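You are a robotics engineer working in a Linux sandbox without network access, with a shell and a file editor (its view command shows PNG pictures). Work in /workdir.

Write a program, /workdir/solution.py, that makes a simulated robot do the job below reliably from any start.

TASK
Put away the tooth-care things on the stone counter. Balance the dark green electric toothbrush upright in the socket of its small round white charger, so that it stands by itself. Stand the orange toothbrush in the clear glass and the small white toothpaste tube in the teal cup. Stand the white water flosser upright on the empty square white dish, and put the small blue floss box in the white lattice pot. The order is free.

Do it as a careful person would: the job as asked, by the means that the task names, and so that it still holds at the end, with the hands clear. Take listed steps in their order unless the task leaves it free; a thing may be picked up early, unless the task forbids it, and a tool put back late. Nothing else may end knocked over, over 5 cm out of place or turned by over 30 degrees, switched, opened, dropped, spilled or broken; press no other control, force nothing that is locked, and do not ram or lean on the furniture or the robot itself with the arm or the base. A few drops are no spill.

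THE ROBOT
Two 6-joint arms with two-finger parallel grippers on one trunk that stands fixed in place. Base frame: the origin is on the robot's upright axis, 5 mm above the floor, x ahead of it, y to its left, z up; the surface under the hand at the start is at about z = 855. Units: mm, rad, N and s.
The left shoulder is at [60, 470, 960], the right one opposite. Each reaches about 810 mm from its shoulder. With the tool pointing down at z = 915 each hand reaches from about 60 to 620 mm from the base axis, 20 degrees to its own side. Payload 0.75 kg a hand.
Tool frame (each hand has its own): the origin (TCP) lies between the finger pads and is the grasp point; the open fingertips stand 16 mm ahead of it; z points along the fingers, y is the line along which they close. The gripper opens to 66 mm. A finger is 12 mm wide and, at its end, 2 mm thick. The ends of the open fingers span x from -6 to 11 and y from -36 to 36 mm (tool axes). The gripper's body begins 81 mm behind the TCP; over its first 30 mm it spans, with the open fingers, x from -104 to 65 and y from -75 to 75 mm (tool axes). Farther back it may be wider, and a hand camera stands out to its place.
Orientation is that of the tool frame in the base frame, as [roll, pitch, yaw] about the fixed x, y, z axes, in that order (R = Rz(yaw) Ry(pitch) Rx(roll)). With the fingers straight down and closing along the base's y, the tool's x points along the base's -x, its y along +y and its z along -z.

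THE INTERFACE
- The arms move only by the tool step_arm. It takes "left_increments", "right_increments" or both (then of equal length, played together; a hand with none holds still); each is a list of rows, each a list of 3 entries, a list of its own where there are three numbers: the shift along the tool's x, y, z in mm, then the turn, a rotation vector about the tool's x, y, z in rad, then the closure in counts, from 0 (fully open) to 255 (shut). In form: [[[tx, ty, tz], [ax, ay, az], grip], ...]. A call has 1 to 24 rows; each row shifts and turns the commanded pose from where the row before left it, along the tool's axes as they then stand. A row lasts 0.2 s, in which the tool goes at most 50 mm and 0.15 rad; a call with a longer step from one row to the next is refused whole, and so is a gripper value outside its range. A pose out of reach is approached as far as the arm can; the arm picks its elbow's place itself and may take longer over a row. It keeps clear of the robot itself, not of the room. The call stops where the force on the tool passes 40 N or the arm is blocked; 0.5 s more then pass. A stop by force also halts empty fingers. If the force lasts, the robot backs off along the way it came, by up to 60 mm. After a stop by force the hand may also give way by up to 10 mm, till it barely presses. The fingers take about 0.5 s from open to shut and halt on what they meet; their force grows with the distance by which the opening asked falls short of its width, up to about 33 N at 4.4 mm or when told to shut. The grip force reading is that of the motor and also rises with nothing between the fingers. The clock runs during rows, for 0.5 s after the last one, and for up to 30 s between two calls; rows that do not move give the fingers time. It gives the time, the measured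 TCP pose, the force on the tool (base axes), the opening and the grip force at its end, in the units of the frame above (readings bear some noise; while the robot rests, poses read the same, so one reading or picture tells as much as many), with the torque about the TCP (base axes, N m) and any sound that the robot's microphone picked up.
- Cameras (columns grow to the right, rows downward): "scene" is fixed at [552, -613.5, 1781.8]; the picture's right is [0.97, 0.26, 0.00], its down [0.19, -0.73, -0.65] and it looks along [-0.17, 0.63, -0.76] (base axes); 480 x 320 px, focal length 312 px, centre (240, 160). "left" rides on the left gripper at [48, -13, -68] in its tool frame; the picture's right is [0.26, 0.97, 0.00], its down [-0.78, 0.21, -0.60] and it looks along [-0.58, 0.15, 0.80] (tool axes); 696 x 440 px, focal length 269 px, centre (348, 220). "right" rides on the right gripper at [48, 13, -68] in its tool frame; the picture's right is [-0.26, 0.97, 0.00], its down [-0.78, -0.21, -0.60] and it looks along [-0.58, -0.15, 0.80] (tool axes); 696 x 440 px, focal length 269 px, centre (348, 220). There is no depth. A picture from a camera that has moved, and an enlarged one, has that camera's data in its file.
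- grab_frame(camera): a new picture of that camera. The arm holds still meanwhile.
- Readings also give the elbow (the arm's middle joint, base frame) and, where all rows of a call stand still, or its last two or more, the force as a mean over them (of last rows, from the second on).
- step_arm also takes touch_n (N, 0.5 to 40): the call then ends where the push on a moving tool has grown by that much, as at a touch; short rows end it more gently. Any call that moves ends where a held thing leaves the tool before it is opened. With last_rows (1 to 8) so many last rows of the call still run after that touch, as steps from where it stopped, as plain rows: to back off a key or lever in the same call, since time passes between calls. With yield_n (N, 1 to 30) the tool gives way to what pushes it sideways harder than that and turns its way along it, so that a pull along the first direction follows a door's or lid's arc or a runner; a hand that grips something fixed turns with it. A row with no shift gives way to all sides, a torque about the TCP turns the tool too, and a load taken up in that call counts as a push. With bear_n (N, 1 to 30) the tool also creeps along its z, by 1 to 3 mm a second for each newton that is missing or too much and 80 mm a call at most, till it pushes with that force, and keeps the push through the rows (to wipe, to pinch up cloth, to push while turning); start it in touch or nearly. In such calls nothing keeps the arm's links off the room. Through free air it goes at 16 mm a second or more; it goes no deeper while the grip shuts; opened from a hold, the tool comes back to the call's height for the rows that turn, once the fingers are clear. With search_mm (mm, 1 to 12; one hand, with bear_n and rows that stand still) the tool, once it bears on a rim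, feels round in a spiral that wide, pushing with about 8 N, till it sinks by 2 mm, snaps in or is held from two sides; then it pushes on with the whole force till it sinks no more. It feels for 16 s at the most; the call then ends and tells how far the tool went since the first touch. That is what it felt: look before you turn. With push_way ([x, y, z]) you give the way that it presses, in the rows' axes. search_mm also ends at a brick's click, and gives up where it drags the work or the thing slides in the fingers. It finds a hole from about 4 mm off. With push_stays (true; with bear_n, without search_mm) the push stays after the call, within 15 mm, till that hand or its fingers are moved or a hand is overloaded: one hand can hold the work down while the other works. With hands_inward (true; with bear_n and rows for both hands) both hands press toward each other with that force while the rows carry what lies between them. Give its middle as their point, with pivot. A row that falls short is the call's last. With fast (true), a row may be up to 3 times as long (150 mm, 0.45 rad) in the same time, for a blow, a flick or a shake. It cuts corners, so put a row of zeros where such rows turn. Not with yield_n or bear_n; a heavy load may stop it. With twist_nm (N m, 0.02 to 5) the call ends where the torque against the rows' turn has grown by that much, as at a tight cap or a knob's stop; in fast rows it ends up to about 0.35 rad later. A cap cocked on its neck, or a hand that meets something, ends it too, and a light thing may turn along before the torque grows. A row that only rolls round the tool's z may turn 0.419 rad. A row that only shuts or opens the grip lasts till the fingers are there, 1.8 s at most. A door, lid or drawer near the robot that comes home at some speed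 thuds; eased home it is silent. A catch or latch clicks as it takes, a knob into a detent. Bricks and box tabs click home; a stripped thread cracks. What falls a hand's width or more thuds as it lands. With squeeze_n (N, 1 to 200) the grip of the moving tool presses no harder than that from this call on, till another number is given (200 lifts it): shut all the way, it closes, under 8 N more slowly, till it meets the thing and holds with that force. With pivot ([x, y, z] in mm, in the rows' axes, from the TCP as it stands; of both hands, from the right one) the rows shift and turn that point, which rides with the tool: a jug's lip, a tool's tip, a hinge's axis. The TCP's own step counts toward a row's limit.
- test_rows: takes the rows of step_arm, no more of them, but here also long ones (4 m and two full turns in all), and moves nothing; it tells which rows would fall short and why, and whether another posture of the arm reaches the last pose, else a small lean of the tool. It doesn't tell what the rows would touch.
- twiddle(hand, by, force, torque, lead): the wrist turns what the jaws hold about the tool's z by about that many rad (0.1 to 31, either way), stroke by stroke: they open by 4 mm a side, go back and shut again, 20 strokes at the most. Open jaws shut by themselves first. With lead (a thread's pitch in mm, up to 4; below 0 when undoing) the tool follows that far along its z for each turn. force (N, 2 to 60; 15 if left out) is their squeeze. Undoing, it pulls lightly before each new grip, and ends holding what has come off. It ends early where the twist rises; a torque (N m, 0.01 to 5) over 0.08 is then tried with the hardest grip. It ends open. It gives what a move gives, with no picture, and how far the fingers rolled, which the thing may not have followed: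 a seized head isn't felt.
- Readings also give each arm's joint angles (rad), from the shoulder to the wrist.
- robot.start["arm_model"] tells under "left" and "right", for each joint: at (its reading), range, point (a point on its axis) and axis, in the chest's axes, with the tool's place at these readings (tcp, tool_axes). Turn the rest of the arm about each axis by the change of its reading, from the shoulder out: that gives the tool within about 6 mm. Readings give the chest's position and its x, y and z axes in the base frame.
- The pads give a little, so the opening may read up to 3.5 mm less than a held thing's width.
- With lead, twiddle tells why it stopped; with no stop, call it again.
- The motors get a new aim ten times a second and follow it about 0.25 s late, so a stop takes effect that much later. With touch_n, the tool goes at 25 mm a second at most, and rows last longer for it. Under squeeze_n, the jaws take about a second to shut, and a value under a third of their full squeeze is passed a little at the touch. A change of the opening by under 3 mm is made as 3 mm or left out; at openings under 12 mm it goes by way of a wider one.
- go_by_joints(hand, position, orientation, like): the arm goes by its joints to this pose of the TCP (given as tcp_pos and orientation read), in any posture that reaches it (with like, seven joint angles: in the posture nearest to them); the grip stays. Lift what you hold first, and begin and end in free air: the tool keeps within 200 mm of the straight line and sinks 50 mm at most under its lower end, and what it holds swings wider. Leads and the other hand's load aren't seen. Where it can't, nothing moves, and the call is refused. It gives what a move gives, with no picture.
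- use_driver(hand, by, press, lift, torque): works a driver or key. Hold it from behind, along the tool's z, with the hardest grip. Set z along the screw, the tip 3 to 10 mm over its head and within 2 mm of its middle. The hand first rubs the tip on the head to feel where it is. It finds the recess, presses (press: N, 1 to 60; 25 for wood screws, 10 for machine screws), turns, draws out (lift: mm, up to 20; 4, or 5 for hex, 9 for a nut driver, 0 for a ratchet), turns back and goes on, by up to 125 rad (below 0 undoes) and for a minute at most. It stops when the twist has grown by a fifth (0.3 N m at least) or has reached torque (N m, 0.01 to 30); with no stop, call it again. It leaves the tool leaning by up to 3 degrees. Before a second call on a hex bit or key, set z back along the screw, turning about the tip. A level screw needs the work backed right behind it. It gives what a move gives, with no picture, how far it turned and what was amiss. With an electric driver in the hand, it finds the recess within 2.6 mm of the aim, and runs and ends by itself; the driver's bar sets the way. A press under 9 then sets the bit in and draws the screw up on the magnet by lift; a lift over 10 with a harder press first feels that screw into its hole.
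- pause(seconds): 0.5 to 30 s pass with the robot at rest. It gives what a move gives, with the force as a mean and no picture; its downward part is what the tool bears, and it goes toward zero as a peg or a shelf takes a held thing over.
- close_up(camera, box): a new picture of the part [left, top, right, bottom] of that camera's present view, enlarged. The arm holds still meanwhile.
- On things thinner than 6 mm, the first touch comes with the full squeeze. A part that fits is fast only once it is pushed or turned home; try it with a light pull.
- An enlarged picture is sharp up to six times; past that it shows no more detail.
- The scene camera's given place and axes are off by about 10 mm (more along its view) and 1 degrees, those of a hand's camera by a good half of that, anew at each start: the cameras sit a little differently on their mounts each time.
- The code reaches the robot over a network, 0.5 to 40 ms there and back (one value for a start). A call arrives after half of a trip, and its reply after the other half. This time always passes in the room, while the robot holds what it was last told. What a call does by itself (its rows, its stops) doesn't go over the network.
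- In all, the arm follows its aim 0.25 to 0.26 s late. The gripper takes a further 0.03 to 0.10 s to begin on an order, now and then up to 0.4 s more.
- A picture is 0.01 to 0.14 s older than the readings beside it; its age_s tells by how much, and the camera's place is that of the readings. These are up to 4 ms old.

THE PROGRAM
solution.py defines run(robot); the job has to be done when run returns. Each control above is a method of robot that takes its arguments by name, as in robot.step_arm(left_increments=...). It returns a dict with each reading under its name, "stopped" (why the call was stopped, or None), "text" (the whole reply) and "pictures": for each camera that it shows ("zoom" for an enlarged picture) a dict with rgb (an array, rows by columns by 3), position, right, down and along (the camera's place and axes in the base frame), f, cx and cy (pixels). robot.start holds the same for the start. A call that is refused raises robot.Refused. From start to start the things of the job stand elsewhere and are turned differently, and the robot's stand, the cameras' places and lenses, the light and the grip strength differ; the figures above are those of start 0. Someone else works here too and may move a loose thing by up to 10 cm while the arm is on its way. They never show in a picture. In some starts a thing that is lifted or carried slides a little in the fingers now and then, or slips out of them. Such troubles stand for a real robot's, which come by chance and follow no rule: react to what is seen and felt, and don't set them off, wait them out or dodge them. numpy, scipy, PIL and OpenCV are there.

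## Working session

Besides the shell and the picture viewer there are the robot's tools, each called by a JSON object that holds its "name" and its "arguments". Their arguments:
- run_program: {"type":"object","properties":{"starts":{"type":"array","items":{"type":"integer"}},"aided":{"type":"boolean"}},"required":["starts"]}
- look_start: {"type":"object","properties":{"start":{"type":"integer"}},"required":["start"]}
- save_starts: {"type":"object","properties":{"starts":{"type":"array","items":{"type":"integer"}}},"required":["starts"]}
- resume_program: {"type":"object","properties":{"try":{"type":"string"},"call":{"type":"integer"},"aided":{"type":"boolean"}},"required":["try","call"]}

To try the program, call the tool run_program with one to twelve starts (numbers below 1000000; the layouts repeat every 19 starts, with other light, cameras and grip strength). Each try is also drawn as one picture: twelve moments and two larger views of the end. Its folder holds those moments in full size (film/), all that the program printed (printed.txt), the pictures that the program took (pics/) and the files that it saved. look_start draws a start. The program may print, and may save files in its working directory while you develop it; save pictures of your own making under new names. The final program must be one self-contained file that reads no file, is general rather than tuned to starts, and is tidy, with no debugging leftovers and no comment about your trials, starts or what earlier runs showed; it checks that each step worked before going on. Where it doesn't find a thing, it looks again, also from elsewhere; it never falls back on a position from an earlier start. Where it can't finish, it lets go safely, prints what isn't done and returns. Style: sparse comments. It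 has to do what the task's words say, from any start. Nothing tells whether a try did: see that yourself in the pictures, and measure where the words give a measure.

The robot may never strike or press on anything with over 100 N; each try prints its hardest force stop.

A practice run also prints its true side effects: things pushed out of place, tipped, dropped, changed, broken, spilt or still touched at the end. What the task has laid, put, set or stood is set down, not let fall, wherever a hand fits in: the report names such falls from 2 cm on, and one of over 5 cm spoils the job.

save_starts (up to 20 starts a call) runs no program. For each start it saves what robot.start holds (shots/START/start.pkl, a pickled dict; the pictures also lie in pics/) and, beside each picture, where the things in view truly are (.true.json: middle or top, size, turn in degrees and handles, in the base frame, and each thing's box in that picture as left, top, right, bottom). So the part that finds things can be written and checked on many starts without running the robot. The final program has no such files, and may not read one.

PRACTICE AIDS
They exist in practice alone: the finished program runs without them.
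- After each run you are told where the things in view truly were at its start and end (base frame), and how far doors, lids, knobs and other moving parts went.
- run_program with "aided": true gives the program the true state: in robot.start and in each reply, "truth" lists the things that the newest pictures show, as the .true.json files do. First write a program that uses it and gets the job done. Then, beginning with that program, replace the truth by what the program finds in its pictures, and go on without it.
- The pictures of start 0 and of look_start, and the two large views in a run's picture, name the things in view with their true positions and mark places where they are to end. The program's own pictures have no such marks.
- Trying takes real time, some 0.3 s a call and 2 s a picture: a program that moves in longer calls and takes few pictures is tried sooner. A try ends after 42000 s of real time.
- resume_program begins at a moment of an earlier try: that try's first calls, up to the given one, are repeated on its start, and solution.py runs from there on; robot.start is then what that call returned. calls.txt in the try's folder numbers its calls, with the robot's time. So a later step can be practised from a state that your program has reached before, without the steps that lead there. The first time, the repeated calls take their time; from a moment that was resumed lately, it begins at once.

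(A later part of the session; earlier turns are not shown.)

```bash
cd /workdir && cat src/c_stone.py src/d_things.py
```

```text
# ---------------------------------------------------------------- pictures and the map of the stone

def camera_frame(picture):
    u, _, v = np.linalg.svd(np.stack([picture['right'], picture['down'], picture['along']], 1))
    return frame(u @ v, picture['position'])


# Hue in degrees and a trapezium of strengths, both of the log chroma less the stone's.
COLOURS = {'white': (127, (.02, .14, .38, .52)), 'green': (171, (.1, .2, .5, .7)), 'teal': (172, (.25, .45, 3, 4)),
           'blue': (131, (.38, .58, 3, 4)), 'orange': (-58, (.17, .35, 3, 4))}


def chroma(rgb):
    logs = np.log(rgb.astype(np.float32) + 8)
    return logs[..., ::2] - logs[..., 1:2]


def edge_tensor(rgb):
    smooth = blur(rgb.astype(np.float32), .9)
    layers = np.dstack([1.5 * chroma(smooth), .7 * np.log(smooth.mean(2) + 8)])
    dx, dy = (cv2.Scharr(layers, -1, *d, scale=1 / 32) for d in ((1, 0), (0, 1)))
    xx, yy, xy = (dx * dx).sum(2), (dy * dy).sum(2), (dx * dy).sum(2)
    return np.dstack([xx - yy, 2 * xy, xx + yy])


def sample(image, pixels):
    pixels = pixels.astype(np.float32)
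    return cv2.remap(image, pixels.reshape(len(pixels), -1, 2), None, cv2.INTER_LINEAR).reshape(
        pixels.shape[:-1] + image.shape[2:])


class View:
    unchanged = None  # the pixels that show what they showed at the start

    def __init__(self, picture, arms, arm=None):
        self.rgb = np.asarray(picture['rgb'])
        self.f = picture['f']
        self.centre = np.array([picture['cx'], picture['cy']]) - .5
        self.T = arm.camera(arm.motors, arm.errors) if arm else camera_frame(picture)
        self.arm = arm
        self.states = {a: copy.copy(a) for a in arms}
        self.motors = arm.motors if arm else None
        self.tint = np.zeros(2)

    def robot(self):
        for arm, state in self.states.items():
            state.errors = arm.errors
        solids = [solid for arm, state in self.states.items() if arm is not self.arm for solid in state.solids()]
        if self.arm:
            correction = self.T @ inv(self.arm.camera(self.motors, self.arm.errors))
            solids += [(part, correction @ T) for part, T in self.states[self.arm].solids()[-2:]]
        return solids

    @property
    def size(self):
        return np.array(self.rgb.shape[1::-1])

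    def depth(self, points):
        return (points - self.T[:3, 3]) @ self.T[:3, 2]

    def project(self, points, T=None):
        T = self.T if T is None else T
        p = (points - T[:3, 3]) @ T[:3, :3]
        return p[..., :2] / np.maximum(p[..., 2:], 1.) * self.f + self.centre

    def cast(self, pixels, z, T=None):
        T = self.T if T is None else T
        rays = np.c_[(pixels - self.centre) / self.f, np.ones(len(pixels))] @ T[:3, :3].T
        return T[:3, 3] + rays * ((z - T[2, 3]) / rays[:, 2:])

    def from_above(self, image, z, corner, shape, cell):
        """`image` laid onto the level plane at z; rows run along x and columns along y."""
        K = np.array([[self.f, 0, self.centre[0]], [0, self.f, self.centre[1]], [0, 0, 1]])
        H = K @ self.T[:3, :3].T @ np.c_[[0, cell, 0], [cell, 0, 0], np.r_[corner, z] - self.T[:3, 3]]
        flat = cv2.warpPerspective(image, H, (int(shape[1]), int(shape[0])),
                                   flags=cv2.INTER_LINEAR | cv2.WARP_INVERSE_MAP)
        i, j = np.ogrid[:shape[0], :shape[1]]
        flat[H[2, 0] * j + H[2, 1] * i + H[2, 2] < 20] = 0
        return flat

    def shows(self, points, border=2):
        u = self.project(points)
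        return (self.depth(points) > 15) & (u > border).all(-1) & (u < self.size - 1 - border).all(-1)

    def cut(self, points, margin, cell):
        """The part of the view around `points`, at no less than `cell` mm a pixel."""
        scale = max(self.depth(points).mean(), 30) / self.f
        u = self.project(points)
        low = np.clip(u.min(0) - margin / scale, 0, self.size - 16).astype(int)
        high = np.clip(u.max(0) + margin / scale, low + 16, self.size).astype(int)
        k = int(np.clip(round(cell / scale), 1, (high - low).min() // 8))
        count = (high - low) // k
        part = copy.copy(self)
        part.robot = self.robot
        part.rgb = cv2.resize(self.rgb[low[1]:low[1] + k * count[1], low[0]:low[0] + k * count[0]].astype(np.float32),
                              tuple(count.tolist()), interpolation=cv2.INTER_AREA)
        part.f, part.centre = self.f / k, (self.centre - low + .5) / k - .5
        part.edges = edge_tensor(part.rgb)
        part.noise = 5 * np.percentile(part.edges[..., 2], 25) + 1e-5
        return part

    def evidence(self, colour):
        hue, strengths = COLOURS[colour]
        c = chroma(self.rgb) - self.tint.astype(np.float32)
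        along, across = np.moveaxis(c @ rot_z(rad(hue))[:2, :2].astype(np.float32), -1, 0)
        e = np.interp(along, strengths, (0, 1, 1, 0)) * np.clip(2 - np.abs(across) / (.03 + .2 * np.abs(along)), 0, 1)
        return (e * (self.rgb[..., 1] > (70 if colour == 'white' else 12))).astype(np.float32)

    def unblocked(self, solids=()):
        mask = np.ones(self.rgb.shape[:2], np.float32)
        for part, T in [*self.robot, *solids]:
            points = apply(T, part.points)
            if (self.depth(points) > 8).sum() > 2:
                outline = cv2.convexHull(self.project(points[self.depth(points) > 8]).astype(np.int32))
                cv2.fillConvexPoly(mask, outline, 0)
        return mask

    def smooth_stone(self):
        c = blur(self.rgb.astype(np.float32), 1.)
        logs = np.log(c + 8)
        steep = np.hypot(cv2.Sobel(logs, -1, 1, 0), cv2.Sobel(logs, -1, 0, 1)).max(2) > .26
        r, g, b = cv2.split(c)
        warm = (r > .97 * g) & (g > .95 * b) & (r > 1.1 * b) & (r > 60)
        return cv2.erode((warm & ~steep).astype(np.uint8), np.ones((5, 5), np.uint8))


def match_patches(pattern, mask, wanted, wanted_mask, half, reach, step, least):
    """Rows of (row, column, shift along rows, shift along columns) of the patches found again in `wanted`."""
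    side = 2 * half
    usable = (cv2.blur(mask, (side, side)) > .6) & (cv2.blur(wanted_mask, (side, side)) > .35)
    padded = np.pad(wanted, reach)
    energy = cv2.boxFilter(padded * padded, -1, (side, side), normalize=False)
    found = []
    for i, j in np.argwhere(usable[half:-half:step, half:-half:step]) * step + half:
        patch = pattern[i - half:i + half, j - half:j + half]
        own = (patch * patch).sum()
        c = cv2.matchTemplate(padded[i - half:i + half + 2 * reach, j - half:j + half + 2 * reach], patch, cv2.TM_CCORR)
        c /= np.sqrt(np.maximum(energy[i:i + 2 * reach + 1, j:j + 2 * reach + 1], .3 * own) * own) + 1e-6
        y, x = np.unravel_index(c.argmax(), c.shape)
        if c[y, x] > least and 0 < min(x, y) and max(x, y) < 2 * reach:
            found.append([i - .5, j - .5, y - reach + peak_shift(*c[y - 1:y + 2, x]),
                          x - reach + peak_shift(*c[y, x - 1:x + 2])])
    return np.reshape(found, (-1, 4))


def peak_shift(before, at, after):
    return .5 * (before - after) / (before - 2 * at + after - 1e-9)


class Stone:
    """The counter top's height and its pattern, at 1 mm a cell."""
    CORNER, SHAPE = np.array([240., -900.]), (720, 1800)

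    def __init__(self, z, views):
        self.z = z
        total, weight = np.zeros((2, *self.SHAPE), np.float32)
        for view in views:
            pattern, mask = self.pattern_in(view)
            share = 1 if view.arm else 3
            total += share * pattern
            weight += share * mask
        self.pattern = total / (weight + .5)
        self.mask = (weight > 0).astype(np.float32)

    def pattern_in(self, view):
        if not hasattr(view, 'stone'):
            view.stone = cv2.merge([np.log(view.rgb.astype(np.float32) + 8).mean(2),
                                    view.smooth_stone().astype(np.float32)])
        grey, mask = cv2.split(view.from_above(view.stone, self.z, self.CORNER, self.SHAPE, 1))
        x, y, h = (view.T[:3, 3] - np.r_[self.CORNER, self.z])
        i, j = np.ogrid[:self.SHAPE[0], :self.SHAPE[1]]
        sharp = (i - x) ** 2 + (j - y) ** 2 + h * h < 6 * view.f * h
        mask = ((mask > .99) & sharp).astype(np.float32)
        fine, wide = (blur(grey * mask, s) / (blur(mask, s) + 1e-6) for s in (1.2, 5))
        return np.tanh((fine - wide) * mask / .025), mask

    def pairs(self, view, coarse):
        """Pixels of `view` and the points of the map that they show."""
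        layers = [*self.pattern_in(view), self.pattern, self.mask]
        if coarse:
            layers = [np.ascontiguousarray(blur(a, 1.5)[::2, ::2]) for a in layers]
            found = 2 * match_patches(*layers, half=17, reach=45, step=9, least=.4)
        else:
            found = match_patches(*layers, half=17, reach=9, step=14, least=.5)
        if len(found) < 10:
            return None
        seen, true = found[:, :2] + self.CORNER, found[:, :2] + found[:, 2:] + self.CORNER
        agree = cv2.findHomography(seen, true, cv2.RANSAC, 4. if coarse else 1.2, maxIters=4000)[1].ravel() > 0
        if agree.sum() < (16 if coarse else 10):
            return None
        level = np.full(agree.sum(), self.z)
        return view.project(np.c_[seen[agree], level]), np.c_[true[agree], level]

    def locate(self, view, stages=(False,), mm=3., angle=.01):
        """Corrects view.T by the pattern and returns the matches, or None."""
        expected = view.T
        spread = np.repeat([angle, mm], 3)
        for coarse in stages:
            found = self.pairs(view, coarse)
            if found is None:
                view.T = expected
                return None
            pixels, points = found
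            fit = least_squares(lambda x: np.r_[(view.project(points, nudged(expected, x * spread)) - pixels).ravel(), x],
                                np.zeros(6), loss='soft_l1', f_scale=2. if coarse else 1.)
            view.T = nudged(expected, fit.x * spread)
        if np.abs(fit.x).max() > 4 or np.median(np.abs(fit.fun[:-6])) > 1:
            view.T = expected
            return None
        return found


def calibrate(overview, nominal, z, arms, views):
    """Finds the scene camera's pose, the counter's height and the arms' errors together."""
    spread = np.r_[rad([1.] * 3), 10, 10, 20, 30, Arm.SPREAD, Arm.SPREAD]
    x, matches, stone = np.zeros(len(spread)), {}, Stone(z, [overview])

    def errors_of(x, arm):
        return (x * spread)[7:].reshape(2, -1)[arms.index(arm)]

    def misfit(x):
        scene, level, rows = nudged(nominal, (x * spread)[:6]), z + x[6] * spread[6], [x]
        for arm in arms:
            own = [view for view in matches if view.arm is arm]
            cameras = arm.camera(np.reshape([view.motors for view in own], (-1, 6)), errors_of(x, arm))
            for view, T in zip(own, cameras):
                here, there = matches[view]
                rows.append((view.project(overview.cast(there, level, scene), T) - here).ravel())
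        return np.concatenate(rows)

    for _ in range(2):
        for view in views:
            sure = sum(v.arm is view.arm for v in matches) >= 4 and x.any()
            found = stone.locate(view) if sure else None
            found = found or stone.locate(view, (True, False, False), 25., .08)
            matches.pop(view, None)
            if found:
                some = np.linspace(0, len(found[0]) - 1, min(len(found[0]), 100)).astype(int)
                matches[view] = found[0][some], overview.project(found[1][some])
        x = least_squares(misfit, x, loss='soft_l1', f_scale=5., max_nfev=15).x
        x = least_squares(misfit, x, loss='cauchy', f_scale=2., max_nfev=15).x
        overview.T = nudged(nominal, (x * spread)[:6])
        stone = Stone(z + x[6] * spread[6], [overview])
        for view in views:
            view.T = view.arm.camera(view.motors, errors_of(x, view.arm))
    for arm in arms:
        arm.errors = errors_of(x, arm)
    placed = [view for view in views if stone.locate(view)]
    return Stone(stone.z, [overview] + placed), placed


# ---------------------------------------------------------------- the things

UPRIGHT = np.eye(3)
ON_SIDE = rot_x(np.pi / 2), rot_x(-np.pi / 2)


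TIP, PAD = np.array([4.5, 0, 10]), np.array([3., 0, 0])
ALL_ROUND = np.arange(0, 360, 15)


def tool_poses(points, pad, yaw, pitch, roll):
    R = pointing(rad(yaw), rad(pitch), rad(roll))
    return frame(R, points - R @ pad)


class Thing:
    """A shape made of convex parts. Its origin is the middle of its foot, and z is up when it stands."""
    name = colour = None
    rests = (UPRIGHT,)
    symmetry = 1  # how many turns about z look alike; 0 for a round thing
    forms = (0,)
    size_spread = .015
    least_likeness = .3
    bare = None  # points of a face on which nothing lies
    squeeze, load = 200., 0
    entry = (0,), (0,)  # heights above its goal, and how far it leans toward the arm at these
    leans = (0,)  # how it may come to rest in its holder
    shows_at = None  # for a thing that its holder hides, the height at which to look for it

    def __init__(self):
        self.pose, self.failed_grasps = None, []
        self.shape_as(self.forms[0], 1.)

    def shape_as(self, form, scale):
        self.form, self.scale = form, scale
        self.parts = list(self.shape())
        self.points = np.concatenate([part.points for part in self.parts])
        self.middle = (self.points.min(0) + self.points.max(0)) / 2
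        self.radius = norm(self.points - self.middle, axis=1).max()
        self.fields = {}

    def part(self, points, colour=None, cavity=None, rims=(), clear=False):
        s = self.scale
        return Part(s * points, colour, None if cavity is None else s * cavity, [s * rim for rim in rims], clear)

    @property
    def place(self):
        return apply(self.pose, self.middle)

    def resting(self, R, x, y, z):
        return frame(R, np.r_[[x, y] - (R @ self.middle)[:2], z - (self.points @ R[2]).min()])

    def goals(self):
        """Poses on a holder's floor, seen from the middle of that floor, and their costs."""
        yaw = np.arange(0, 360, 10)
        return frame(rot_z(rad(yaw))), 0. * yaw

    def distance(self, points, hollow=False):
        """Signed distances of points of the room, up to 30 mm; a holder counts as filled unless `hollow`."""
        low, high = self.points.min(0) - 30, self.points.max(0) + 30
        if hollow not in self.fields:
            cells = grid(*[np.arange(a, b + 2, 2) for a, b in zip(low, high)])
            self.fields[hollow] = np.array([np.min([part.distance(layer, hollow) for part in self.parts], 0)
                                            for layer in cells]).clip(max=30)
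        local = apply(inv(self.pose), points)
        near = ((local > low) & (local < high)).all(-1)
        d = np.full(near.shape, 30.)
        d[near] = map_coordinates(self.fields[hollow], (local[near] - low).T / 2, order=1)
        return d


class ElectricBrush(Thing):
    name, colour, symmetry = 'electric toothbrush', 'green', 0
    rests = (UPRIGHT, ON_SIDE[0])
    load, entry = 12, ((3, 10), (0, .15))

    def shape(self):
        yield self.part(rings((0, 13.8), (2, 14.1), (100, 13.6), (117, 12.6), (143, 9), (150, 4.5)), 'green')
        yield self.part(rings((148, 4.4), (221, 4), sides=12), 'white')

    def grasps(self):
        """Tool poses in the thing's frame, the widths between the fingers, and costs."""
        yaw, pitch, roll = combinations(ALL_ROUND, range(10, 50, 5), (0, 180))
        return tool_poses(118 * self.scale * UP, PAD, yaw, pitch, roll), 26 + 0 * yaw, 0 * yaw


class OrangeBrush(Thing):
    name, colour = 'orange toothbrush', 'orange'
    rests = ON_SIDE
    leans = (.5, .36)

    def shape(self):
        yield self.part(rings((0, 3.8), (50, 5.3), (92, 3.7), sides=12), 'orange')
        yield self.part(np.r_[rings((90, 3.7), sides=12), rings((152, 2.8), at=(-3, 0), sides=12)], 'orange')
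        yield self.part(block((-5, -1), (-5.5, 5.5), (150, 180)), 'orange')
        yield self.part(block((-1, 9), (-4, 4), (153, 177)), 'white')

    def grasps(self):
        down = np.degrees(bearing(-self.pose[2]))
        at, yaw, pitch, roll = combinations((25, 45, 70, 90, 105, 118, 130), (down - 8, down, down + 8), range(-32, 70, 8),
                                            (0, 180))
        points = self.scale * np.c_[(90 - at) / 21, 0 * at, at]
        return tool_poses(points, TIP + 2 * UP, yaw, pitch, roll), 7 + 0 * at, ((pitch - 30) / 50) ** 2

    def goals(self):
        toward, yaw = combinations(ALL_ROUND[::3], ALL_ROUND)
        way = rot_z(rad(toward))
        return frame(turns(way[..., 1] * .34) @ rot_z(rad(yaw)), 1.2 * UP - 7 * way[..., 0]), 0 * yaw


class Tube(Thing):
    name, colour, symmetry = 'toothpaste tube', 'white', 2
    rests = (UPRIGHT, rot_x(np.pi / 2 + .1))
    squeeze, shows_at, entry = 8., 98., ((20, 118), (0, .3))

    def shape(self):
        yield self.part(np.r_[rings((12.5, 10.6)), block((-14, 14), (-.6, .6), (84, 86))], 'white')
        yield self.part(rings((0, 10.3), (12.5, 10.3)), 'teal')

    def covers(self, view, points):
        red, green, _ = sample(blur(view.rgb, 1.), view.project(points)).T
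        return red - (np.median((red + 1) / (green + 2)) + .15) * green > 3

    def grasps(self):
        yaw, pitch, roll = combinations(range(0, 360, 90), range(40, 91, 5), (0, 180))
        by_edges = yaw % 180 > 0
        points = np.where(by_edges, 76, 72)[:, None] * self.scale * UP
        return tool_poses(points, TIP, yaw, pitch, roll), np.where(by_edges, 27, 7), 1. * by_edges

    def goals(self):
        yaw, x, y, z = combinations(ALL_ROUND, (-10, 0, 10), (-10, 0, 10), (0, 7, 14))
        return frame(rot_z(rad(yaw)), np.c_[x, y, z]), np.hypot(x, y) / 30 + z / 2


class Flosser(Thing):
    name, colour, load = 'water flosser', 'white', 11
    rests = (UPRIGHT, rot_y(rad(-18)) @ ON_SIDE[0], rot_y(rad(-18)) @ ON_SIDE[1])

    def shape(self):
        yield self.part(block((-41.6, -11.6), (-16.4, 16.4), (0, 150), 6.5), 'white')
        yield self.part(rings((0, 28), (90.5, 29), at=(15, 0)), 'white', rims=[rings((90.5, 29), at=(15, 0))], clear=True)
        yield self.part(rings((149, 3), (212, 3), at=(-26.7, 0), sides=8))
        yield self.part(swollen([(-26.7, 0, 212), (-9.7, 0, 231.5)], 3))
        yield self.part(rings((-13, 7.5), (-8, 7.5), at=(125, 0), sides=12)[:, ::-1], 'teal')

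    def grasps(self):
        yaw, pitch, roll = combinations((0, 180), range(5, 65, 5), (0, 180))
        return tool_poses(self.scale * np.array([-27, 0, 127]), PAD, yaw, pitch, roll), 33 + 0 * yaw, yaw / 360


class FlossBox(Thing):
    name, colour, size_spread = 'floss box', 'blue', .06
    forms = tuple(rad([0, 11, 21]))
    shows_at = 20.

    def shape(self):
        hinge = frame(rot_y(-self.form), (-23, 0, 13.5))
        yield self.part(block((-23, 23), (-23, 23), (0, 13), 4), 'blue')
        yield self.part(apply(hinge, block((0, 46), (-23, 23), (.5, 4.5), 1.5)), 'blue')
        yield self.part(apply(hinge, block((45, 50), (-7, 7), (1.5, 4))), 'blue')

    def covers(self, view, points):
        return sample(view.evidence(self.colour), view.project(points))

    def grasps(self):
        yaw, pitch, roll = combinations((0, 180), range(25, 91, 5), (0, 180))
        points = np.c_[-12 * np.cos(rad(yaw)), 0 * yaw, 6.5 + 0 * yaw]
        return tool_poses(self.scale * points, TIP + 2 * UP, yaw, pitch, roll), 46 * self.scale + 0 * yaw, 0 * yaw

    def goals(self):
        yaw, tilt, z = combinations(ALL_ROUND, range(-90, 91, 15), range(56, 82, 3))
        R = rot_z(rad(yaw)) @ rot_y(rad(tilt))
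        return frame(R, z[:, None] * UP - R @ self.middle), (z - 72) / 3


class Cup(Thing):
    name, colour, symmetry = 'teal cup', 'teal', 0
    floor, rim, mouth = 4., 100., 33.

    def shape(self):
        yield self.part(rings((0, 30), (100, 36)), self.colour, rings((4, 27), (200, 39.2)),
                        [rings((100, 36)), rings((100, 33)), rings((4, 27))], clear=self.colour == 'white')


class Glass(Cup):
    name, colour, least_likeness = 'glass', 'white', .13


class Pot(Thing):
    name, colour, symmetry, size_spread = 'lattice pot', 'white', 0, .05
    floor, rim, mouth = 4., 83., 36.

    def shape(self):
        yield self.part(rings((0, 40.6), (83, 41)), 'white', rings((4, 35.5), (200, 35.5)),
                        [rings((80, 41), (83, 41)), rings((81.5, 35.4))], clear=True)


class Charger(Thing):
    name, colour, symmetry = 'charger', 'white', 0
    floor, rim, mouth = 12., 27.5, 16.

    def shape(self):
        yield self.part(rings((0, 33), (8.5, 33), (12, 29.7)), 'white')
        yield self.part(rings((11, 21.7), (26, 21.7), (27.5, 18.5)), 'white', rings((12, 16), (90, 16)),
                        [rings((27.5, 16.3))])


class Dish(Thing):
    name, colour, symmetry = 'dish', 'white', 4
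    floor, rim, mouth = 4., 8., 48.
    bare = combinations(range(-36, 37, 4), range(-36, 37, 4), [4]).T

    def shape(self):
        def outline(z, half):
            return np.concatenate([rings((z, 14), at=at) for at in itertools.product((14 - half, half - 14), repeat=2)])
        yield self.part(np.r_[outline(0, 54), outline(8, 55)], 'white', np.r_[outline(3, 51), outline(90, 51)])
```

```bash
cd /workdir && cat src/e_sight.py
```

```text
# ---------------------------------------------------------------- finding things in pictures

def in_sight(points, view, solids):
    seen = view.shows(points)
    for part, T in solids + view.robot:
        if seen.any():
            seen[seen] = ~part.hides((points[seen] - T[:3, 3]) @ T[:3, :3], (view.T[:3, 3] - T[:3, 3]) @ T[:3, :3])
    return seen


def solids_of(things):
    return [(part, thing.pose) for thing in things if thing.pose is not None for part in thing.parts]


def contour(thing, pose, view, others, step=3.):
    """The visible edge points of a thing in its own frame, and their normals in the picture."""
    points, normals = [], []
    for corners in [c for part in thing.parts for c in (part.points, *part.rims)]:
        u = view.project(apply(pose, corners))
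        order = cv2.convexHull(u.astype(np.float32), returnPoints=False).ravel()
        order = np.r_[order, order[0]]
        sides = np.diff(u[order], axis=0)
        way = np.r_[0, np.cumsum(norm(sides, axis=1) + 1e-6)]
        length = way[-1] * abs(view.depth(apply(pose, corners)).mean()) / view.f
        at = np.linspace(0, way[-1], int(np.clip(length / step, 4, 150)), endpoint=False) + 1e-7
        points.append(np.stack([np.interp(at, way, c) for c in corners[order].T], 1))
        normals.append(unit(sides[np.searchsorted(way, at) - 1])[:, ::-1] * [1, -1])
    points, normals = np.concatenate(points), np.concatenate(normals)
    seen = in_sight(apply(pose, points), view, [(part, pose) for part in thing.parts] + solids_of(others))
    return points[seen], normals[seen], seen.mean()


def edge_strength(view, pixels, normals):
    """How much more the picture changes along the normals than across them, and the change in all."""
    a, b, total = np.moveaxis(sample(view.edges, pixels), -1, 0)
    x, y = np.moveaxis(normals, -1, 0)
    return a * (x * x - y * y) + b * 2 * x * y, total


def edge_match(view, pixels, normals):
    directed, total = edge_strength(view, pixels, normals)
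    return directed / (total + view.noise)


class Sighting:
    """Pictures of the place where a thing is thought to be."""

    def __init__(self, thing, pose, views, others, cell, margin=25., most=8):
        self.thing, self.others = thing, [o for o in others if o is not thing and o.pose is not None]
        points = apply(pose, thing.points)
        worth = [contour(thing, pose, v, self.others, 10.)[2] * min(v.f * cell / v.depth(points).mean(), 1) ** .5
                 if v.shows(points).any() and v.depth(points).min() > 5 else 0 for v in views]
        self.views = [views[k].cut(points, margin, cell) for k in np.argsort(worth)[::-1][:most] if worth[k] > .04]

    def contours(self, pose, step=3.):
        found = [(view, *contour(self.thing, pose, view, self.others, step)) for view in self.views]
        return [c for c in found if len(c[1]) > 3]

    def best_shift(self, pose, shifts, reluctance=0.):
        total, count = np.zeros(len(shifts)), 10
        for view, points, normals, _ in self.contours(pose, 6.):
            total += edge_match(view, view.project(apply(pose, points) + shifts[:, None]), normals).sum(1)
            count += len(points)
        scores = total / count - reluctance * norm(shifts, axis=1)
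        return scores.max(), shifted(pose, shifts[scores.argmax()])

    def fit(self, pose, spread, reaches=(5., 2.5, 1.5), about=None):
        """Draws the outline onto the nearest edges; `spread` is the freedom of turn, shift and size in frame `about`."""
        about = frame(p=apply(pose, self.thing.middle)) if about is None else about
        inner, x = inv(about) @ pose, np.zeros(7)

        def posed(x):
            return nudged(about, x * spread) @ inner @ np.diag(np.r_[[1 + x[6] * spread[6]] * 3, 1])

        for reach in reaches:
            marks = []
            for view, points, normals, _ in self.contours(nudged(about, x * spread) @ inner):
                placed = apply(posed(x), points)
                cell = view.depth(placed).mean() / view.f
                span = max(reach / cell, 1.8)
                steps = np.linspace(-span, span, 31)
                pixels = view.project(placed)
                directed, _ = edge_strength(view, pixels[:, None] + normals[:, None] * steps[:, None], normals[:, None])
                mid = directed[:, 1:-1]
                peak = (mid > directed[:, :-2]) & (mid >= directed[:, 2:]) & (mid > .5 * view.noise)
                merit = peak * (mid.clip(0) / (mid.clip(0) + 6 * view.noise)) ** .5 * (1 - .6 * (steps[1:-1] / span) ** 2)
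                i = np.flatnonzero(merit.max(1) > 0)
                j = merit[i].argmax(1) + 1
                offset = steps[j] + peak_shift(*(directed[i, j + d] for d in (-1, 0, 1))) * span / 15
                marks.append((view, points[i], normals[i], pixels[i] + normals[i] * offset[:, None],
                              cell / np.hypot(.2 * reach, .4 * cell), merit[i, j - 1]))
            if not marks:
                break

            def misfit(x):
                T = posed(x)
                return np.concatenate([((view.project(apply(T, points)) - edge) * normals).sum(1) * weight
                                       for view, points, normals, edge, weight, _ in marks])
            J = np.stack([misfit(x + d) - misfit(x) for d in .01 * np.eye(7)], 1) / .01
            for _ in range(4):
                r = misfit(x)
                w = .3 * np.concatenate([m[5] for m in marks]) / (1 + r * r / 4)
                x = x - np.linalg.solve((J.T * w) @ J + np.eye(7), (J.T * w) @ r + x)
        return nudged(about, x * spread) @ inner, 1 + x[6] * spread[6]

    def support(self, pose):
        """How well the edges bear the pose out (0 to 1), and how many whole outlines are in sight."""
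        edges, sight = [0.], 0.
        for view, points, normals, share in self.contours(pose):
            edges += edge_match(view, view.project(apply(pose, points)), normals).tolist()
            sight += share
        return np.mean(edges), sight

    def likeness(self, pose):
        """The support, lessened where little is in sight, the colours are wrong or a bare face is covered."""
        thing, colours, covered = self.thing, [0.], [0.]
        for view, points, _, _ in self.contours(pose):
            owner = np.argmin([part.distance(points) for part in thing.parts], 0)
            for k, part in enumerate(thing.parts):
                if part.colour and (owner == k).any():
                    inside = points[owner == k] + .4 * (part.middle - points[owner == k])
                    colours += sample(view.evidence(part.colour), view.project(apply(pose, inside))).tolist()
            if thing.bare is not None:
                face = apply(pose, thing.bare)
                rough = sample(view.edges, view.project(face))[:, 2] > 4e-3
                covered += rough[in_sight(face, view, solids_of(self.others))].tolist()
        support, sight = self.support(pose)
        shares = 2 * sight, (5 if thing.colour == 'white' else 2.5) * np.mean(colours), 1.1 - 2 * np.mean(covered)
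        return support * np.clip(shares, 0, 1).prod()


def level_shifts(reach, step):
    return combinations(*[np.arange(-reach, reach + 1, step)] * 2, [0]).T


def freedom(thing, pose, size=False):
    """The spread of a fit for a thing that rests on the counter."""
    standing = lean(pose) < .1
    tilt, rise = (1e-5, .3) if standing else (.06, 2.)
    yaw = 1e-5 if standing and not thing.symmetry else .15
    return np.array([tilt, tilt, yaw, 5, 5, rise, thing.size_spread if size else 1e-6])


class Area:
    """A box of the counter, cut into cells."""

    def __init__(self, z, low, high, cell):
        self.z, self.corner, self.cell = z, low, cell
        self.cells = grid(*(np.arange(a, b, cell) for a, b in zip(low, high)))
        self.shape = self.cells.shape[:2]

    def flat(self, view, image, height):
        return view.from_above(image, self.z + height, self.corner, self.shape, self.cell)

    def sharpness(self, view):
        distance = np.hypot(norm(self.cells - view.T[:2, 3], axis=-1), view.T[2, 3] - self.z)
        return (np.minimum(1.3 * view.f / distance, 1) ** 2).astype(np.float32)


def rim_scores(thing, views, area):
    score = np.zeros(area.shape, np.float32)
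    for rim in thing.parts[-1].rims:
        height, radius = rim[:, 2].max(), rim[:, 0].max()
        total, weight = np.zeros((*area.shape, 2), np.float32), np.zeros(area.shape, np.float32)
        for view in views:
            w = cv2.erode(area.flat(view, view.unblocked(), height), np.ones((7, 7))) * area.sharpness(view) ** 2
            if w.max() > .05:
                edges = edge_tensor(area.flat(view, view.rgb, height))
                total += edges[..., :2] * (w / (edges[..., 2] + 2e-4))[..., None]
                weight += w
        span = np.arange(-35, 36) * area.cell
        offsets = grid(span, span)[..., ::-1]
        ring = np.exp(-(norm(offsets, axis=-1) - radius) ** 2 / 4)
        for k, wave in enumerate((np.cos, np.sin)):
            score += cv2.filter2D(total[..., k] / (weight + .5), -1, ring * wave(2 * bearing(offsets)) / ring.sum())
    return score, np.broadcast_to(UPRIGHT, (*area.shape, 3, 3))


def colour_scores(thing, rests, views, area):
    """How far the thing's colours stand out from their surroundings at each cell, and at which turn."""
    heights, reach = np.array([5, 14, 28, 48, 70, 95, 130, 180]), int((thing.radius + 50) / area.cell)
    votes, news = {}, 1
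    if views[0].unchanged is not None:
        news = 1 - .85 * np.array([area.flat(views[0], views[0].unchanged, h) for h in heights])
    for colour in {part.colour for part in thing.parts} - {None}:
        total = np.zeros((len(heights), *area.shape, 2), np.float32)
        for view in views:
            free = view.unblocked()
            layers = blur(cv2.merge([view.evidence(colour) * free, free]), 1.)
            total += area.sharpness(view)[..., None] * np.array([area.flat(view, layers, h) for h in heights])
        votes[colour] = np.pad(news * total[..., 0] / (total[..., 1] + .05), [(0, 0)] + [(reach, reach)] * 2, 'edge')

    def mean_vote(colour, points):
        ij = (points[:, :2] / area.cell).round().astype(int) + reach
        levels = np.abs(points[:, 2:] - heights).argmin(1)
        return sum(votes[colour][k, i:, j:][:area.shape[0], :area.shape[1]] for (i, j), k in zip(ij, levels)) / len(ij)

    cloud = np.random.default_rng(0).uniform(thing.points.min(0) - 25, thing.points.max(0) + 25, (20000, 3))
    around = cloud[np.abs(outside_by(planes_of(thing.points), cloud) - 18) < 6][:80]
    inside = {c: cloud[np.min([p.distance(cloud) for p in thing.parts if p.colour == c], 0) < 0][:40] for c in votes}
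    best, attitudes = np.zeros(area.shape), np.zeros((*area.shape, 3, 3))
    for rest in rests:
        alike = thing.symmetry if rest is UPRIGHT else 1
        for yaw in np.arange(0, 360 / alike, 20 if rest is UPRIGHT else 8) if alike else [0]:
            T = thing.resting(rot_z(rad(yaw)) @ rest, 0, 0, 0)
            beside = apply(T, around)
            beside = beside[(beside[:, 2] > -8) & (beside[:, 2] < apply(T, thing.points)[:, 2].max() + 8)]
            score = np.prod([(mean_vote(c, apply(T, inside[c])) - (.7 if c == 'white' else 1.5) * mean_vote(c, beside)
                              ).clip(0) + .01 for c in votes], 0)
            attitudes[score > best] = T[:3, :3]
            best = np.maximum(best, score)
    return best, attitudes


def likely_poses(thing, rests, views, others, z, low, high):
    rimmed = thing.parts[-1].rims
    area = Area(z, low - thing.radius, high + thing.radius, 1.5 if rimmed else 4.)
    score, attitudes = rim_scores(thing, views, area) if rimmed else colour_scores(thing, rests, views, area)
    score[((area.cells < low) | (area.cells > high)).any(-1)] = -1
    for other in others:
        room = .35 * (np.ptp(other.points[:, 1]) + np.ptp(thing.points[:, 1]))
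        score[norm(area.cells - other.place[:2], axis=-1) < room] = -1
    for _ in range(12 if thing.colour == 'white' else 5):
        at = np.unravel_index(score.argmax(), score.shape)
        if score[at] > 0:
            yield thing.resting(attitudes[at], *area.cells[at], z)
        score[norm(area.cells - area.cells[at], axis=-1) < 30] = -1


def search(thing, rests, views, others, z, low, high, measure=False, mistaken=None):
    """The likeliest resting pose within a box of the counter, as (likeness, pose, form, scale)."""
    others, rough = [o for o in others if o is not thing and o.pose is not None], []
    for pose in likely_poses(thing, rests, views, others, z, low, high):
        sighting = Sighting(thing, pose, views, others, 1.5, 45.)
        yaws, shifts = np.arange(0, 360 / thing.symmetry, 15) if thing.symmetry else [0], level_shifts(18, 2)
        if lean(pose) > .1:
            yaws, shifts = range(-8, 9, 4), np.concatenate([level_shifts(15, 2.5) + z * UP for z in (0, 5, 10)])
        pivot = frame(p=apply(pose, thing.middle))
        _, pose = max((sighting.best_shift(pivot @ frame(rot_z(rad(yaw))) @ inv(pivot) @ pose, shifts) for yaw in yaws),
                      key=lambda found: found[0])
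        if all(norm(o.place - apply(pose, thing.middle)) > 25 for o in others):
            likeness = sighting.likeness(pose)
            if not (mistaken and mistaken(thing, pose, likeness)):
                rough.append((likeness, pose))
    found, (form, scale) = [], (thing.form, thing.scale)
    for _, pose in sorted(rough, key=lambda r: -r[0])[:3]:
        sighting = Sighting(thing, pose, views, others, .8)
        for each in thing.forms if measure else [form]:
            for quarter in range(4 if len(thing.forms) > 1 else 1):
                fitted = pose @ frame(rot_z(quarter * np.pi / 2))
                thing.shape_as(each, scale)
                for reaches in (5., 3.), (2., 1.5):
                    fitted, grown = sighting.fit(fitted, freedom(thing, pose, size=measure), reaches)
                    thing.shape_as(each, thing.scale * grown)
                oddity = ((thing.scale - 1) / (thing.size_spread + .03)) ** 2
                found.append((sighting.likeness(fitted) - .03 * oddity, fitted, each, thing.scale))
    thing.shape_as(form, scale)
    return max(found, key=lambda f: f[0], default=(0., None, form, scale))
```

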